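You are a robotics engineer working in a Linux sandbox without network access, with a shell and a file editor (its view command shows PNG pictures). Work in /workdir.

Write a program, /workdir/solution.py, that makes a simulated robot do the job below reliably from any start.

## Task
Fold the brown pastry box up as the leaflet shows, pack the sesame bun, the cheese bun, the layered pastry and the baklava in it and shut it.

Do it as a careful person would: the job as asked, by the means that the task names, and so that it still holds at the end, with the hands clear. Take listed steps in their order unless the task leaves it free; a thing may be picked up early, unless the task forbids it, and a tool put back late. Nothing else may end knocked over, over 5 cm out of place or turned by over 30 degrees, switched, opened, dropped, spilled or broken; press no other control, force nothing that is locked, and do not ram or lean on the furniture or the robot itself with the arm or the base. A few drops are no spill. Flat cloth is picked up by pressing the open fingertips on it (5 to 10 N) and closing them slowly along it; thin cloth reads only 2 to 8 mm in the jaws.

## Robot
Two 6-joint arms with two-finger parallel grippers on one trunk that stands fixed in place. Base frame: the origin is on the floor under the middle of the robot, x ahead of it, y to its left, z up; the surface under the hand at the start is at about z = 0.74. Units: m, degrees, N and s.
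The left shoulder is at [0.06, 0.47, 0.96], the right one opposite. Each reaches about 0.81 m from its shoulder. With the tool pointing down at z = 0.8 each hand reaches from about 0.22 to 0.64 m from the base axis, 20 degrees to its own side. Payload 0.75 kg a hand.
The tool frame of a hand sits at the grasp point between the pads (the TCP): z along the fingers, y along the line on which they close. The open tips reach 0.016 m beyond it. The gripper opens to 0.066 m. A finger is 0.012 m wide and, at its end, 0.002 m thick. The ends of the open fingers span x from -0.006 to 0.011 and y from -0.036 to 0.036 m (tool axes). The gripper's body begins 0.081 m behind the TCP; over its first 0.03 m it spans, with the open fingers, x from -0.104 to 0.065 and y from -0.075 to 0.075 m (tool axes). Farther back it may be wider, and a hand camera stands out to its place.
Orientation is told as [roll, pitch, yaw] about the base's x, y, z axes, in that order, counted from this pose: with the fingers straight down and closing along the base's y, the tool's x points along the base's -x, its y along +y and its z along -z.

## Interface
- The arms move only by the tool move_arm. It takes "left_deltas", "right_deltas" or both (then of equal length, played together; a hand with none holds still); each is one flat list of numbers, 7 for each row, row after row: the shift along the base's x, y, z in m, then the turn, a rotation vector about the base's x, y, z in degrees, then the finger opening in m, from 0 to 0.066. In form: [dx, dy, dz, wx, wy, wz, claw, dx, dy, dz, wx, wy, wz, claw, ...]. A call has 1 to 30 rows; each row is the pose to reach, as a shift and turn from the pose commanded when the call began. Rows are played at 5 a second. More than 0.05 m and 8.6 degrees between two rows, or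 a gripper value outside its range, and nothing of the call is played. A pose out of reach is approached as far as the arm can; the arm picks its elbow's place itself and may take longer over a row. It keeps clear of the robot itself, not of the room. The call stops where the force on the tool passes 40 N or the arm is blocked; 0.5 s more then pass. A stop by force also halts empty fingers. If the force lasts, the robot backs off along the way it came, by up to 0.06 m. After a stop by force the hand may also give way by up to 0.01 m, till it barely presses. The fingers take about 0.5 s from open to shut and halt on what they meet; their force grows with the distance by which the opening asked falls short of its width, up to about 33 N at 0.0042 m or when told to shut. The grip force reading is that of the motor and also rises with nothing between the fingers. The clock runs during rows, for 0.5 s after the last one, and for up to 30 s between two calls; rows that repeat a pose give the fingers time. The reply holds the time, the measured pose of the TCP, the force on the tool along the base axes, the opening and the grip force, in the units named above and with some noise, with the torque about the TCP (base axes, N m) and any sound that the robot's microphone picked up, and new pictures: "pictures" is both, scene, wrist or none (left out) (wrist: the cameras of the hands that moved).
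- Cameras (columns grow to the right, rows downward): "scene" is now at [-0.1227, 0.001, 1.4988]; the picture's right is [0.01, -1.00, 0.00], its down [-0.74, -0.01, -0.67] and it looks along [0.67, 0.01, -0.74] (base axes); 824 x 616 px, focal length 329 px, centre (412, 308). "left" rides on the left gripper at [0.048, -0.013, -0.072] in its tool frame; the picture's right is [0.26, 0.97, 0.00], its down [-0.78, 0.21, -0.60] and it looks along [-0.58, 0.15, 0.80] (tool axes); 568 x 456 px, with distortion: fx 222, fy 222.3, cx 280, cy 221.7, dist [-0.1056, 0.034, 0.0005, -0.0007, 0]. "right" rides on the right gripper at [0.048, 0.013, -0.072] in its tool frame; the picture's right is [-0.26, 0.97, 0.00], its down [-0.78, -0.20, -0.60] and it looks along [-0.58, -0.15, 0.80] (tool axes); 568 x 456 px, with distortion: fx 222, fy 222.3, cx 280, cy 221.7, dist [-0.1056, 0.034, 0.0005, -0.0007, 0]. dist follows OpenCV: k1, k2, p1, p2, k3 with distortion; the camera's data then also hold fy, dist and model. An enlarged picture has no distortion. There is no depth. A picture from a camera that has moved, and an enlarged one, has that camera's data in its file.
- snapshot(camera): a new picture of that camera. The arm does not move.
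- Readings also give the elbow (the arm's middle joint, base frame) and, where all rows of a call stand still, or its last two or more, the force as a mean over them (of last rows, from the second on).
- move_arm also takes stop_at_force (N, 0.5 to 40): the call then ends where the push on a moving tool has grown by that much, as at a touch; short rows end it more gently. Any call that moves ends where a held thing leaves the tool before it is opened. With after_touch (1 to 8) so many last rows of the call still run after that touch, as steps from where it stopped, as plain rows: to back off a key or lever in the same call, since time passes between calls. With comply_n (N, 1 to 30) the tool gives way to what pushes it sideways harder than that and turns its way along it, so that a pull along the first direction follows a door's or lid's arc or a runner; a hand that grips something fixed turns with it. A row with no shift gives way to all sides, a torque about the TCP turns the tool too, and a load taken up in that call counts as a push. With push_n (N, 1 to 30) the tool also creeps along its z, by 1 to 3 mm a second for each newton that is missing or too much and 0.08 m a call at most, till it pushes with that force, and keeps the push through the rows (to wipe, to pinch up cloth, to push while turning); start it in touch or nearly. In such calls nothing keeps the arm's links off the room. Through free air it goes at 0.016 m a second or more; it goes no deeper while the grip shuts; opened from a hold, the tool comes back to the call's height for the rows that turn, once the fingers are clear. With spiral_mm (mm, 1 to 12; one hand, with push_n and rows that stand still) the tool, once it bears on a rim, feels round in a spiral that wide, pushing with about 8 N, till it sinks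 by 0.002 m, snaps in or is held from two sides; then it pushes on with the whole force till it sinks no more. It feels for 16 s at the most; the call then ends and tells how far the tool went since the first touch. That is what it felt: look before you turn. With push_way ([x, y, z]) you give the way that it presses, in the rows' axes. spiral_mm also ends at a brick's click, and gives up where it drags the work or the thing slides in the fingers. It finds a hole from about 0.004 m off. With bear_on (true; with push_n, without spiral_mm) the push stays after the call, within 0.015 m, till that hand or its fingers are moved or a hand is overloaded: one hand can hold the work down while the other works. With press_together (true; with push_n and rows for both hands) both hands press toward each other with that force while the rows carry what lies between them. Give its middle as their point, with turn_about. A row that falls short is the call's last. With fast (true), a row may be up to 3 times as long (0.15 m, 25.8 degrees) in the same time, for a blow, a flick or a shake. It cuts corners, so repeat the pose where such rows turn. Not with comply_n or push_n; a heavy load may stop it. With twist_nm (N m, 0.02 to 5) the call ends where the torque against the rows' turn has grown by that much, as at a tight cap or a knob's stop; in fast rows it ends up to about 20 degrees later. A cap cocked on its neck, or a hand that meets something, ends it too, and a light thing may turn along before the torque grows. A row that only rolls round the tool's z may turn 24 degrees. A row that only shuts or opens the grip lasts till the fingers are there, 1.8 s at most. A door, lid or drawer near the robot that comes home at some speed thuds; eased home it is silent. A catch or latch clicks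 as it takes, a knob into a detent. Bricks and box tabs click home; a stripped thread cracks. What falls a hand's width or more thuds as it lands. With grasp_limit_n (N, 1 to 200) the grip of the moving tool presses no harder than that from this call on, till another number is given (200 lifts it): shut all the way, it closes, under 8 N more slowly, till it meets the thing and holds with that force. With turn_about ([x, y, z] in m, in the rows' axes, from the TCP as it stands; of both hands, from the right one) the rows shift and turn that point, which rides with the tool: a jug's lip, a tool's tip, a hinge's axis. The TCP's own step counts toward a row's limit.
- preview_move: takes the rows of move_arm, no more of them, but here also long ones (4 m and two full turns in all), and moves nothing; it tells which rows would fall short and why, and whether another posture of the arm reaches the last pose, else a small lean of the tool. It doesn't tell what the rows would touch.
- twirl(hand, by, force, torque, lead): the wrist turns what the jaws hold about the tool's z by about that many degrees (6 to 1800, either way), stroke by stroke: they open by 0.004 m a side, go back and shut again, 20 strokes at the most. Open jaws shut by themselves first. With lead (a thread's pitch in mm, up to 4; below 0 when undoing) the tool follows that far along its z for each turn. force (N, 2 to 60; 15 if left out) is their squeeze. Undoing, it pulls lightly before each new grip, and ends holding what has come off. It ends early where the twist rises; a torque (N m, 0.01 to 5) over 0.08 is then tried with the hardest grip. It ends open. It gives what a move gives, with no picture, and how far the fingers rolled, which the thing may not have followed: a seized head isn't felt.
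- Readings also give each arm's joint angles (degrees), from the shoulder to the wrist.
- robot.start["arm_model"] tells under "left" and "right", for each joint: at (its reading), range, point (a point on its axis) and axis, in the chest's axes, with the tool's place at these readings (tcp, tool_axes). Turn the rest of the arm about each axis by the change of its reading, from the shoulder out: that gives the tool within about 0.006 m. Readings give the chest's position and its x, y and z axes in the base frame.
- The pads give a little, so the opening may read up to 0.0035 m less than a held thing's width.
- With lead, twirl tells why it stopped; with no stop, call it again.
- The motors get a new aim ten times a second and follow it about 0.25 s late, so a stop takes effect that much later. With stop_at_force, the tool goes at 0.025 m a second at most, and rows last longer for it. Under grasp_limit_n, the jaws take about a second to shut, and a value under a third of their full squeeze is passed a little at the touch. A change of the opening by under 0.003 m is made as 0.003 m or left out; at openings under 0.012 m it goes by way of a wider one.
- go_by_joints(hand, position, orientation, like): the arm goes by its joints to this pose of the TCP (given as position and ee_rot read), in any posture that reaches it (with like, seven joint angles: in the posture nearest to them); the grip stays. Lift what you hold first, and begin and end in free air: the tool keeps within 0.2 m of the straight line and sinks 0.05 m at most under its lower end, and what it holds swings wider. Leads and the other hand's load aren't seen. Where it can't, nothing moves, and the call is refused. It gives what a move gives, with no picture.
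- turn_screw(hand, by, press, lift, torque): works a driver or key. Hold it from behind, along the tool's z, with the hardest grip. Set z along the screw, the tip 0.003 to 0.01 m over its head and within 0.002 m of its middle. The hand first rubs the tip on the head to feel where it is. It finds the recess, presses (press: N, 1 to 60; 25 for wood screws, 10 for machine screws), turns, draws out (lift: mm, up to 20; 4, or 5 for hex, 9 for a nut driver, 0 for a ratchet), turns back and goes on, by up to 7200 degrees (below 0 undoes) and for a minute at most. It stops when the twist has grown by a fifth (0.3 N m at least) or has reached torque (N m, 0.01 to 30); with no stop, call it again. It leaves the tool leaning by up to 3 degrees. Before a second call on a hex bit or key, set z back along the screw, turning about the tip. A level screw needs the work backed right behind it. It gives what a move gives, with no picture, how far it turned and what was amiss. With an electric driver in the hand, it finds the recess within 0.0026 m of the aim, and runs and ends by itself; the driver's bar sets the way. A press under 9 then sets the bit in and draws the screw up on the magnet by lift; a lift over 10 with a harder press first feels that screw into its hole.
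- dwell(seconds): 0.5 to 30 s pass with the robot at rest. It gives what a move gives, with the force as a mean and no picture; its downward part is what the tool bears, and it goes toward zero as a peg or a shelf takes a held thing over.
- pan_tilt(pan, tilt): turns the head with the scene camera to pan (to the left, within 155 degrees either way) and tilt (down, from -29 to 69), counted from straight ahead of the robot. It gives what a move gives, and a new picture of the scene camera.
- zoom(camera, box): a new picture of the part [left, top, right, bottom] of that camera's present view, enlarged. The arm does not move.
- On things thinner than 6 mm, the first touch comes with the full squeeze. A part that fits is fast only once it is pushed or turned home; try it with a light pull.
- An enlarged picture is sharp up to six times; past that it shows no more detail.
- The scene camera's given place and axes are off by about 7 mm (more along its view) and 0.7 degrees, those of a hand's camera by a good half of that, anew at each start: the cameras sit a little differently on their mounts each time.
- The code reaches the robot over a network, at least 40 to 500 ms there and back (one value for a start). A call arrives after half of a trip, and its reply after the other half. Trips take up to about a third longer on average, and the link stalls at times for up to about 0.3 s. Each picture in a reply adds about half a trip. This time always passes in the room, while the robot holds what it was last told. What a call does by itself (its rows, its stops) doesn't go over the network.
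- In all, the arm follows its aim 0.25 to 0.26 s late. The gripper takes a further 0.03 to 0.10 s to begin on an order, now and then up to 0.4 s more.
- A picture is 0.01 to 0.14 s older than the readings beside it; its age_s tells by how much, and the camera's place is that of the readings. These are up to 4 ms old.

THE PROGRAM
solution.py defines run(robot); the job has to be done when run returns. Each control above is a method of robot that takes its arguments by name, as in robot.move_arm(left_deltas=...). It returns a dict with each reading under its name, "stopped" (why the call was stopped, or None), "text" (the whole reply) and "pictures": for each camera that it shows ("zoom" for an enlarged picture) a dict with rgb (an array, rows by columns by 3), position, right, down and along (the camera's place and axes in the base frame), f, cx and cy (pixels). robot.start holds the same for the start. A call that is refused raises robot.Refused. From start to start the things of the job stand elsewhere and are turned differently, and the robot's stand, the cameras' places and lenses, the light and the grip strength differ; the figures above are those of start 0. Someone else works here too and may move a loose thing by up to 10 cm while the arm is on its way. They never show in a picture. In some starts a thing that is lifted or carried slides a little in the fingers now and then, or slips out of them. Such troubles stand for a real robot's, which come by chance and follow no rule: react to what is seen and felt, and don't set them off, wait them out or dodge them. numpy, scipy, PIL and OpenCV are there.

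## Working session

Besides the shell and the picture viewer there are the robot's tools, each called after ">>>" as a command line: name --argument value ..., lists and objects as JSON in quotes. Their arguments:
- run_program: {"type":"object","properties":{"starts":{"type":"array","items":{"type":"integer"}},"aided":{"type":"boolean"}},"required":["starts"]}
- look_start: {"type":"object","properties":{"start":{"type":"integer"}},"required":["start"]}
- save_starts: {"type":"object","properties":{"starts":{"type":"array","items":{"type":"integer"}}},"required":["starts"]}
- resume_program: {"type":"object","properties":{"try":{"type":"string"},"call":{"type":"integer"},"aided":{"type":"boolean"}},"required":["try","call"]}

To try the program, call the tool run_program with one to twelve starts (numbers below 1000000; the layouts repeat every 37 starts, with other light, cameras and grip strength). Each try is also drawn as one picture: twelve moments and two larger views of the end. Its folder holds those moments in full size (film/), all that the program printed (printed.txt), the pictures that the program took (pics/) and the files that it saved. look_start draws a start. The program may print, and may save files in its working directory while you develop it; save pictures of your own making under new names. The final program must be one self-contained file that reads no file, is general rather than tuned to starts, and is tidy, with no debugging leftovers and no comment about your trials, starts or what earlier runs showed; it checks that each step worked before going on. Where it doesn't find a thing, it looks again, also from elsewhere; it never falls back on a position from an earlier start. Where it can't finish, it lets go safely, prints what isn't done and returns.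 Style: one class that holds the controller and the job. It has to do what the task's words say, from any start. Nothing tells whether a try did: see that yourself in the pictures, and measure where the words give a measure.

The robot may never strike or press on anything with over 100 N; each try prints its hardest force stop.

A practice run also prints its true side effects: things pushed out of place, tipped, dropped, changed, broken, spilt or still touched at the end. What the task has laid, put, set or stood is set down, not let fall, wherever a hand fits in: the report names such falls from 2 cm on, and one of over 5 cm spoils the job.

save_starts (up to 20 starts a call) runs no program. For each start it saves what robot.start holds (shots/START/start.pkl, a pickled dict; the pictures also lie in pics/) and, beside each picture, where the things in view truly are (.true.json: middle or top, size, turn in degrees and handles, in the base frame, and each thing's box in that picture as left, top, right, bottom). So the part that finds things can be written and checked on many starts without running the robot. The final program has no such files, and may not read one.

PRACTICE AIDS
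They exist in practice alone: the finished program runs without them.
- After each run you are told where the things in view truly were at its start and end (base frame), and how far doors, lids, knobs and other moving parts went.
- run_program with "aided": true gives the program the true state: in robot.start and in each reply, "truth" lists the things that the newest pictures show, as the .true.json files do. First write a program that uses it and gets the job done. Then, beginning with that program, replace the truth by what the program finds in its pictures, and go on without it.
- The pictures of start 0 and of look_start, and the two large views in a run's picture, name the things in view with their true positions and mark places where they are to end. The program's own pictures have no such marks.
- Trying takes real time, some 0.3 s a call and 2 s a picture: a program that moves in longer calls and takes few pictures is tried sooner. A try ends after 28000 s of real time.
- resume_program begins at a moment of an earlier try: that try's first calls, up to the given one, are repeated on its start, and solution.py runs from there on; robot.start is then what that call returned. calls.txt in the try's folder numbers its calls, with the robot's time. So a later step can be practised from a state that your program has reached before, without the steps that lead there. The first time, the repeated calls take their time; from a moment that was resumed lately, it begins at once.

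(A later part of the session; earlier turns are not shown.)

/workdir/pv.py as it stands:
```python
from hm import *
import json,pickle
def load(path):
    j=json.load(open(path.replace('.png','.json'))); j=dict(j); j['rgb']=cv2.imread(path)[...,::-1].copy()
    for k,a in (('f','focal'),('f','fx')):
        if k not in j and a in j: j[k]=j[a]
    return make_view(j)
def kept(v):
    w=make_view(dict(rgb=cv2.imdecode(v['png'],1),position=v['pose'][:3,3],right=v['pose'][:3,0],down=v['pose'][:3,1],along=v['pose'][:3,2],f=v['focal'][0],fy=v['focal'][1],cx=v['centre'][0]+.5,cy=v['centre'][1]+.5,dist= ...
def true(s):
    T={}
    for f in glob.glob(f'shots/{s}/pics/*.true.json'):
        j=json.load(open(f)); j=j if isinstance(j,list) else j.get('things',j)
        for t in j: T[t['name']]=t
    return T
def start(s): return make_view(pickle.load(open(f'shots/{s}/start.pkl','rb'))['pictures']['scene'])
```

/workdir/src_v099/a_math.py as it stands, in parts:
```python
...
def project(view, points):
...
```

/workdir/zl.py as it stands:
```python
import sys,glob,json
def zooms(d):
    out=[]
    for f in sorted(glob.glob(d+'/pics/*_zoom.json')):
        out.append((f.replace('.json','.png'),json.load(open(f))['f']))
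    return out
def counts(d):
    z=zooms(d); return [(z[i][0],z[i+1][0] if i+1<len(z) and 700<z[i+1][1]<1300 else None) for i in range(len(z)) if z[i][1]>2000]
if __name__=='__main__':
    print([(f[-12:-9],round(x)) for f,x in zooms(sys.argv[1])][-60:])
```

```bash
cd /workdir && python3 zl.py runs/099_start24; ls runs/099_start24/pics | grep png | wc -l; ls runs/099_start24/film; sed -n 1,400p runs/099_start24/calls.txt | awk '{printf "%s:%s%s ", $1, $2, ($4=="zoom"?"Z":"")}' | fold -w 230 | tail -16
```

```text
[('029', 1125), ('034', 1125), ('040', 1125), ('043', 1120), ('047', 1120), ('053', 1136), ('057', 1130), ('061', 1130), ('069', 1136), ('083', 1130), ('086', 1130), ('094', 1158), ('098', 1158), ('104', 1158), ('120', 1158), ('123', 1158), ('126', 1158), ('138', 1158), ('141', 1163), ('144', 1163), ('155', 1163), ('164', 1163), ('174', 1163), ('184', 1158), ('189', 1169), ('196', 1125), ('198', 1130), ('203', 1130), ('216', 1130), ('218', 1130), ('221', 1130), ('233', 1130), ('236', 1274), ('239', 1274), ('250', 1136), ('252', 1267), ('255', 1267), ('270', 1141), ('272', 1274), ('275', 1274), ('290', 1141), ('293', 1274), ('300', 1267), ('302', 1267), ('305', 1267), ('321', 1136), ('323', 1267), ('326', 1267), ('342', 1136), ('344', 1267), ('348', 1267), ('362', 1136), ('365', 1267), ('368', 1267), ('383', 1136), ('386', 1274), ('393', 1261), ('395', 1267), ('398', 1267), ('415', 1130)]
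80
00_0s.png
01_28s.png
02_74s.png
03_99s.png
04_148s.png
05_189s.png
06_277s.png
07_341s.png
08_476s.png
09_593s.png
10_777s.png
11_829s.png
1:4.8 2:6.1 3:8.6Z 4:13.1 5:16.8 6:20.7 7:24.1 8:27.8 9:32.9 10:37.8 11:37.9Z 12:42.6 13:45.5 14:49.8 15:54.8 16:59.2 17:62.6 18:67.6 19:67.7Z 20:71.1 21:71.2Z 22:72.5 23:74.1 24:77.1 25:77.1Z 26:78.5 27:80.0 28:82.1 29:84.2 30:84
.3Z 31:85.6 32:85.7Z 33:87.1 34:88.6 35:89.8 36:89.8Z 37:91.2 38:92.7 39:94.5 40:96.1 41:96.2Z 42:98.5 43:100.9 44:100.9Z 45:102.5 46:104.0 47:104.1Z 48:108.1 49:109.2 50:111.6 51:114.4 52:115.5 53:116.7 54:116.8Z 55:116.9 56:118.
5 57:119.7 58:121.9 59:124.6 60:128.4 61:133.2 62:134.9 63:137.4 64:143.4 65:143.4Z 66:148.5 67:148.6Z 68:149.7 69:152.1 70:154.2 71:155.8 72:157.0 73:160.7 74:160.8Z 75:167.6 76:168.3 77:168.4Z 78:169.6 79:171.9 80:178.6 81:179.6
 82:179.6Z 83:181.0 84:182.7 85:189.3 86:191.0 87:192.6 88:194.3 89:195.8 90:197.0 91:203.6 92:204.3 93:205.8 94:212.4 95:213.1 96:213.2Z 97:220.5 98:220.7Z 99:222.1 100:223.6 101:223.7Z 102:228.4 103:229.6 104:231.8 105:234.3 106
:238.1 107:242.9 108:244.7 109:246.9 110:253.3 111:253.4Z 112:261.6 113:261.6Z 114:263.0 115:264.6 116:264.6Z 117:271.4 118:273.4 119:274.2 120:276.7 121:283.3 122:284.7 123:288.4 124:291.6 125:291.7Z 126:297.3 127:298.1 128:300.4
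 129:307.0 130:308.4 131:312.1 132:314.5 133:314.6Z 134:320.1 135:320.9 136:323.2 137:329.8 138:332.2 139:336.2 140:340.5 141:340.6Z 142:348.8 143:349.8 144:350.6 145:352.9 146:359.5 147:361.8 148:365.8 149:370.0 150:370.0Z 151:37
3.1 152:379.3 153:382.9 154:382.9Z 155:384.1 156:386.7 157:388.5 158:390.1 159:391.2 160:395.0 161:395.1Z 162:397.8 163:397.9Z 164:399.1 165:401.4 166:407.8 167:407.9Z 168:409.3 169:410.9 170:417.4 171:419.2 172:420.6 173:422.2 17
4:423.8 175:424.9 176:427.5 177:429.0 178:434.9 179:435.0Z 180:438.7 181:438.8Z 182:440.1 183:441.7 184:441.8Z 185:446.7 186:447.9 187:450.9 188:455.9 189:457.5 190:458.6 191:463.8 192:465.2 193:466.6 194:469.6 195:469.7Z 196:476.
0 197:476.1Z 198:477.8 199:479.3 200:479.4Z 201:484.8 202:485.7 203:488.4 204:493.0 205:494.8 206:496.5 207:498.1 208:499.7 209:504.6 210:504.7Z 211:511.1 212:511.2Z 213:512.7 214:514.3 215:514.4Z 216:519.7 217:520.7 218:522.9 219
:525.4 220:529.1 221:530.9 222:532.8 223:534.4 224:536.0 225:537.9 226:539.3 227:540.9 228:545.8 229:545.9Z 230:552.4 231:552.5Z 232:554.0 233:555.6 234:555.7Z 235:561.0 236:562.0 237:564.0 238:566.9 239:569.5 240:571.2 241:573.1 
242:574.6 243:576.2 244:578.0 245:579.3 246:580.9 247:585.9 248:585.9Z 249:593.2 250:593.2Z 251:594.6 252:597.0 253:598.3 254:599.9 255:601.2 256:605.0 257:605.1Z 258:608.4 259:608.5Z 260:610.1 261:611.6 262:611.7Z 263:617.1 264:6
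18.1 265:620.0 266:623.1 267:625.0 268:627.5 269:629.3 270:631.2 271:633.2 272:634.8 273:636.8 274:638.1 275:639.7 276:644.7 277:644.7Z 278:651.1 279:651.2Z 280:652.7 281:654.3 282:654.4Z 283:659.7 284:660.7 285:662.6 286:666.0 28
7:668.2 288:670.2 289:672.0 290:674.0 291:675.9 292:677.5 293:679.5 294:680.9 295:682.5 296:687.5 297:687.5Z 298:693.8 299:693.8Z 300:695.4 301:696.9 302:697.0Z 303:702.4 304:703.3 305:705.4 306:707.9 307:711.6 308:713.4 309:714.7
 310:716.3 311:717.9 312:719.8 313:721.2 314:723.3 315:728.2 316:728.3Z 317:734.5 318:734.6Z 319:736.4 320:737.9 321:738.0Z 322:743.4 323:744.3 324:746.3 325:749.0 326:751.9 327:753.4 328:755.2 329:757.1 330:758.6 331:760.2 332:76
2.1 333:763.5 334:765.6 335:770.5 336:770.6Z 337:777.4 338:777.5Z 339:778.8 340:781.4 341:782.8 342:784.3 343:785.7 344:789.5 345:789.5Z 346:792.7 347:792.7Z 348:794.3 349:795.9 350:796.0Z 351:801.3 352:802.4 353:804.4 354:807.3 3
55:809.0 356:810.9 357:812.6 358:814.4 359:815.7 360:817.5 361:819.0 362:821.2 363:822.6 364:824.1 365:829.1 366:829.2Z 
```

View /workdir/runs/099_start24/film.png

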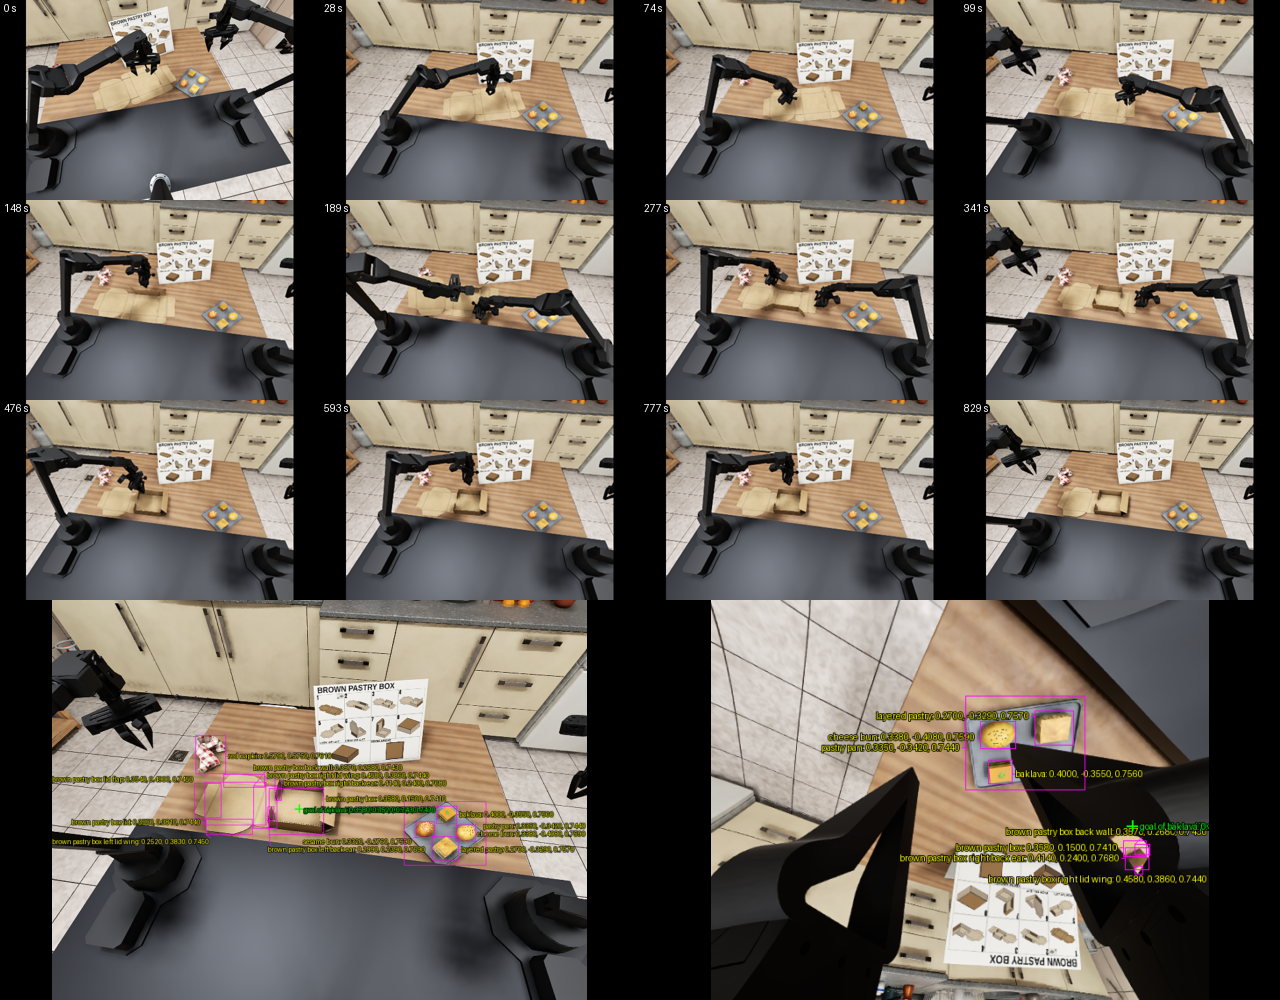

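```bash
cd /workdir && P=runs/099_start24/pics; python3 - <<'E'
from pv import *
ims=[]
for n in (216,221,233,239,250,270,290,321,342,362,383,415):
    v=load('runs/099_start24/pics/%d_zoom.png'%n); c=project(v,np.array([[.355,.08,.76]]))[0]; s=v.focal[0]/1130
    ims.append(cv2.resize(cv2.getRectSubPix(v.rgb[...,::-1],(int(300*s),int(300*s)),(float(c[0]),float(c[1]))),(400,400),interpolation=cv2.INTER_CUBIC))
cv2.imwrite('m.png',np.vstack([np.hstack(ims[k:k+4]) for k in (0,4,8)]))
E
sed -n '/===== s3/,/===== s4/p' runs/100_start24/log.txt | cut -c1-200; grep -A4 "^cal cost" runs/100_start24/log.txt | cut -c1-200
```

```text
===== s3 call 162 t 381.0
  bring_to [350. 145.   0.] from [397.1 172.4  -0.8]
SETTLE left [-2.8 -2.2 -0.3]
  > look:confirm_box [164] true [0.397, 0.172, 0.742] 0.0 tilt 0 est-true [ 0.1 -1.2] -0.7 q 0.82 bw=2/0 lid=-2/0 S+=87/89 S-=90/88 W-=1/0 E+f=85/87 E+b=88/88 E-f=85/83 E-b=88/88
[165] hover:1084 l B [86.7  1.1 40.6] err [-0.7 -0.4  0.6] F [ 0.  -1.1  1.7] g 26.3 q [ 33  43  75   5  63 124]
[166] grip_wall:1157 l B [85.6  1.9 38.1] err [-1.9  0.4 -1.9] F [-2.5  2.   2.4] g 2.2 q [ 33  43  75   5  63 124]
[167] lead:1169 l B [ 42.1 -21.2  38.6] err [ 1.4  2.5 -1.4] F [ 4.7 -2.8 -2.2] g 2.2 q [ 38  39  82   4  59 130]
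[168] release_wall:1160 l B [88.9  4.  38.8] err [ 1.4  2.4 -1.2] F [ 3.6 -3.1 -2.1] g 25.9 q [ 38  39  82   4  59 130]
  > look:bring_to [172] true [0.352, 0.149, 0.742] 0.0 tilt 0 est-true [-0.2 -1.8] -0.3 q 0.87 bw=2/0 lid=-2/0 S+=90?/89 S-=90?/88 W-=1/0 E+f=85?/87 E+b=88/88 E-f=85?/83 E-b=88/88
  > look:confirm_box [174] true [0.352, 0.149, 0.742] 0.0 tilt 0 est-true [-0.2 -1.8] -0.3 q 0.85 bw=2/0 lid=-2/0 S+=90/89 S-=90/88 W-=1/0 E+f=85/87 E+b=88/88 E-f=85/83 E-b=88/88
[175] hover:1084 l B [87.5 50.5 40. ] err [-0.   0.4 -0. ] F [ 0.7 -0.3  2. ] g 25.9 q [ 21  31 106  50  40  78]
[176] grip_wall:1157 l B [86.9 51.1 38.6] err [-0.6  1.1 -1.4] F [-0.1  1.5  3.5] g 2.2 q [ 21  31 106  50  40  78]
  > look:confirm_box [178] true [0.353, 0.149, 0.741] 0.0 tilt 0 est-true [-1. -2.] -0.4 q 0.83 bw=2/0 lid=-2/0 S+=90/89 S-=90/88 W-=1?/0 E+f=85/87 E+b=88/88 E-f=85/83 E-b=88/88
[179] hover:1084 r B [ -16.7 -118.7   19.5] err [-1.6 -0.8  0. ] F [-0.9  0.4  0.5] g 0.0 q [ 55  43  88  38  28 116]
[180] press_down:1099 r B [ -17.8 -118.5    7.5] err [-2.7 -0.7  2. ] F [-3.6 -4.4 27.5] g 0.0 q [ 55  44  88  40  27 113]
[181] crease_by_tipping:1234 l B [ 89.  -26.3 134.2] err [1.5 4.2 1.6] F [-7.8  7.6  1.2] g 2.2 q [ 46  50  46  -9 100 137]
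[182] crease_by_tipping:1236 l B [87.7 31.  84.7] err [ 0.2  3.2 -1.3] F [ 4.9 -3.1 -2.8] g 2.2 q [ 32  29  92  14  54 118]
[183] crease_by_tipping:1237 r B [ -14.6 -157.4   74.7] err [ 0.5  0.5 -0.1] F [ 2.8  3.6 -2.8] g 0.0 q [ 52  32  96  37  31 115]
[184] crease_by_tipping:1238 l B [89.3 52.5 40.6] err [1.8 2.5 0.6] F [ 0.3 -0.7  2.1] g 2.2 q [ 21  31 106  49  41  78]
[185] release_wall:1160 l B [88.8 52.4 39.6] err [ 1.3  2.4 -0.4] F [0.8 0.5 1.6] g 25.9 q [ 21  31 106  50  40  78]
  > look:check [191] true [0.355, 0.149, 0.741] 0.0 tilt 0 est-true [-1.  -2.3] -0.5 q 0.81 fw=19.2?/20 in=0.0?/-1 bw=2/0 lid=-2/0 S+=90?/89 S-=89?/88 W-=1/0 E+f=84?/87 E+b=88/88 E-f=85?/83 E-b=88/88
  bring_to [350. 145.   0.] from [354.  146.7  -0.5]
  > look:confirm_box [193] true [0.355, 0.149, 0.741] 0.0 tilt 0 est-true [-1.  -2.3] -0.5 q 0.84 fw=19.2/20 in=0.0/-1 bw=2/0 lid=-2/0 S+=90/89 S-=89/88 W-=1/0 E+f=84/87 E+b=88/88 E-f=85/83 E-b=88/88
[194] hover:1084 l B [-0.7 26.  19.5] err [-0.7 -0.1  0.3] F [0.2 0.2 1.5] g 0.0 q [ 31  30 111  41  42  92]
[195] press_down:1099 l B [-1.4 26.6  4.1] err [-1.3  0.5 -1.1] F [ 1.7 -0.7 17.9] g 0.0 q [ 31  32 111  43  40  90]
  > look:hold_floor [196] true [0.355, 0.149, 0.741] 0.0 tilt 0 est-true [-0.9 -2.4] -0.5 q 0.85 fw=19.2/20 in=0.0?/-1 bw=2/0 lid=-2/0 S+=90/89 S-=89/88 W-=1?/0 E+f=84/87 E+b=88/88 E-f=85/83 E-b=88/88
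[198] hover:1084 r B [  -0.1 -217.    25.6] err [-0.1 -0.1  0.7] F [ 0.1 -0.5  2. ] g 11.9 q [ 43  34 109  68  26 -15]
[199] stand_front_wall_up:1382 r B [  3.3 -89.8 103. ] err [ 3.3 -3.3 -0.5] F [-2.7 -6.2  1.2] g 62.6 q [52 37 86 40 32 25]
STOPPED stopped in row 26 (right hand): the held thing left the tool; the commanded pose is now the measured one []
[201] roll_inner_wall:1395 r B [  0.3 -81.8  23. ] err [0.3 0.7 2.5] F [ 2.   1.7 -1.8] g 11.9 q [ 71  57  57 -34  58  89]
[202] roll_inner_wall:1396 r B [ -0.1 -83.1  22.7] err [-0.1 -0.6  2.2] F [ -5.6 -14.4   5.8] g 8.6 q [ 71  59  54 -33  60  87]
[203] roll_inner_wall:1399 r B [ -1.2 -87.9  20.9] err [-1.1 -0.5 -1.9] F [ 2.8  8.4 -2.2] g 8.6 q [ 71  58  56 -34  59  88]
[204] draw_down:1407 r B [ -1.2 -87.9  21. ] err [-1.1 -0.5 -1.8] F [3.8 7.3 1.2] g 8.6 q [ 71  58  56 -34  58  88]
SOUND ['heard: click, click']
[205] draw_down:1410 r B [ -0.7 -87.1  18.3] err [-0.6  0.3  5.3] F [-2.7 -3.2 19.6] g 8.6 q [ 71  59  56 -34  58  88]
[206] leave_front_wall:1416 r B [ -1.8 -86.8  15.5] err [-1.7 -0.4 -3.5] F [ 0.4  0.1 -2.7] g 49.7 q [ 71  59  55 -34  59  88]
SETTLE left [ 4.  -2.6  6.9]
  > look:check [211] true [0.357, 0.15, 0.741] 1.0 tilt 0 est-true [ 0.1 -0.2] 0.1 q 0.87 fw=89.6?/86 top=80.0?/79 in=99.1?/101 bw=2/0 lid=-2/0 S+=90?/89 S-=90?/88 W-=1/0 E+f=90?/87 E+b=88/88 E-f=90?/
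  > look:confirm_box [213] true [0.357, 0.15, 0.741] 1.0 tilt 0 est-true [0.2 1. ] 0.0 q 0.74 fw=89.6/90 top=80.0/90 in=99.1/90 bw=2/0 lid=-2/0 S+=90/89 S-=90/88 W-=1/0 E+f=90/87 E+b=88/88 E-f=90/83 E
[214] hover:1084 r B [ -3.1 -81.9  73.5] err [-3.   1.3  1. ] F [0.9 1.1 0.9] g 59.8 q [ 55  44  72  28  40 129]
[215] press_down:1099 r B [ -3.3 -81.7  57.3] err [-3.3  1.4 -1.2] F [ 1.4  2.  15.6] g 59.8 q [ 55  46  72  29  38 127]
[216] seat_tabs:1424 r B [ -3.5 -82.1  55.9] err [-3.5  1.1 -2.6] F [ 5.1  8.  29.9] g 59.8 q [ 55  46  73  29  37 127]
  > look:check [220] true [0.357, 0.147, 0.742] 1.0 tilt 0 est-true [-0.7  0.1] -0.0 q 0.88 fw=89.5?/86 top=95.0?/74 in=84.2?/112 bw=2/0 lid=-2/0 S+=90?/89 S-=90?/88 W-=1/0 E+f=90?/87 E+b=88/88 E-f=90
===== s4 call 220 t 500.7
cal cost 27.6 [0.5 1.4 1.2 1.5 1.4 1.3 1.7 1.7 1.3 1.4 3.4 1.6 2.2]
left [ 2.1  1.  -1.  -4.3 -0.3  0. ] [-2.6 -2.6  2.7 -0.1  0.1  0.1]
right [ 0.1  0.1 -0.1 -1.9  1.7  0.3] [-2.8  0.2 -0.4 -0.1 -0.1 -0. ]
scene [-4.7  2.6 -5.2  0.1  0.3  0.3]
  > cal [19] true [0.403, -0.021, 0.741] 15.0 tilt 0 est-true [-3.1 -3.1] 14.0  
```

View /workdir/m.png

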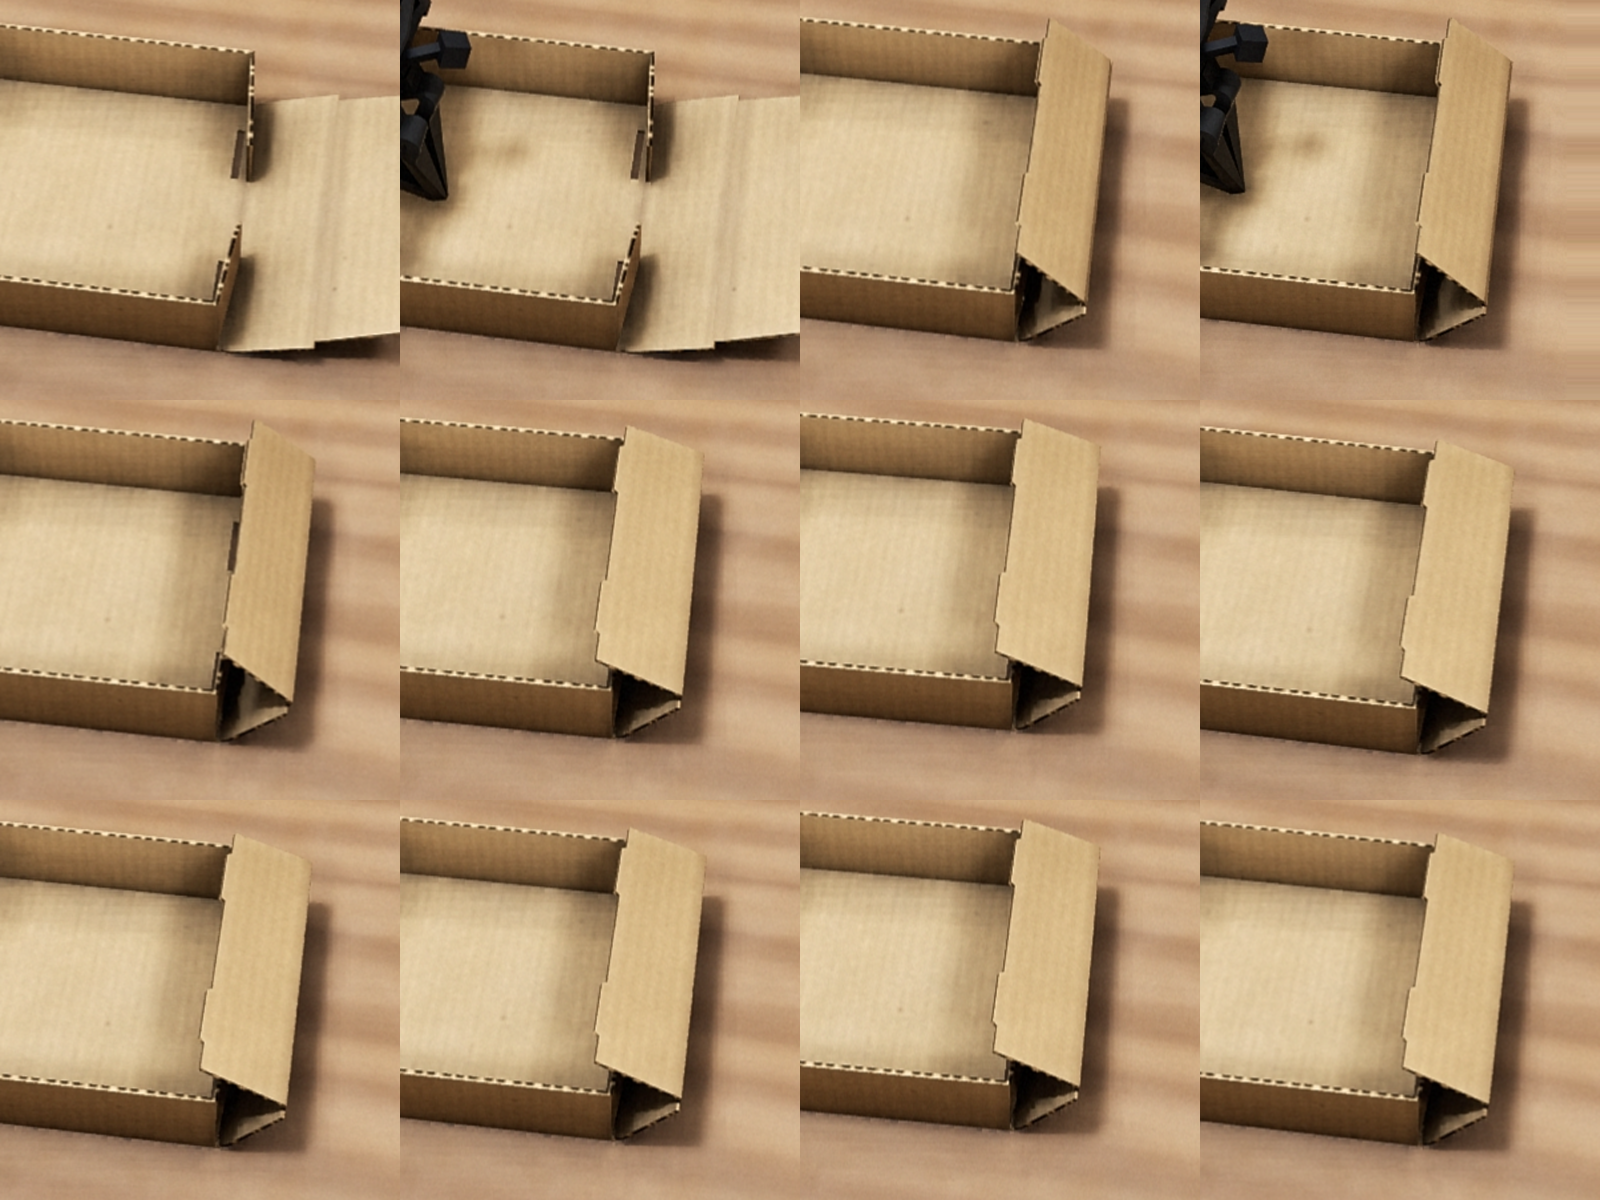

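```bash
cd /workdir && ls && wc -l src/*.py && diff -r src src_v099 | head -50
```

```text
__pycache__
an1.py
an2.py
cam.py
cdiff.py
dry.py
e1.py
e2.py
e3.py
ed.py
ends.py
err007.pkl
ex
final_v091.py
final_v099.py
heads.pkl
hm.py
lg.sh
lg2.sh
lg3.sh
lib0.py
lib1.py
m.png
mk.py
mk.sh
mk2.py
mont.py
o0.txt
o1.txt
pics
pv.py
rp.py
runs
shots
sm.py
solution.py
src
src_old1
src_v072
src_v074
src_v082
src_v083
src_v089
src_v090
src_v091
src_v094
src_v098
src_v099
st1.py
start0
study.pkl
summ.py
t1.py
t10.py
t11.py
t12.py
t13.py
t14.py
t15.py
t16.py
t17.py
t18.py
t19.py
t2.py
t20.py
t21.py
t22.py
t23.py
t24.py
t25.py
t26.py
t27.py
t28.py
t29.py
t3.py
t30.py
t31.py
t32.py
t33.py
t34.py
t35.py
t36.py
t37.py
t38.py
t39.py
t4.py
t40.py
t41.py
t42.py
t43.py
t44.py
t45.py
t46.py
t47.py
t48.py
t5.py
t50.py
t51.py
t52.py
t53.py
t54.py
t55.py
t56.py
t57.py
t58.py
t59.py
t6.py
t60.pkl
t60.py
t61.py
t62.py
t63.py
t64.pkl
t64.py
t65.py
t66.py
t67.py
t68.pkl
t68.py
t69.pkl
t69.py
t7.py
t70.py
t8.py
t9.py
unused.py
vis.py
zl.py
   549 src/a_math.py
   106 src/b_pastry.py
   423 src/c_ctrl.py
   695 src/d_job.py
    91 src/dev.py
  1864 total
diff -r src/b_pastry.py src_v099/b_pastry.py
26,33d25
< def colour_cast(view):
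<     """The tint of a camera, as it shows on the greyest parts of a wide picture."""
<     colours = view.log[view.rgb[..., 1] > 70]
<     order = np.argsort(yellowness(colours))
<     grey = np.median(colours[order[len(order) // 50:len(order) // 10]], 0)
<     return np.clip(grey - grey.mean(), -0.12, 0.12)
< 
< 
```

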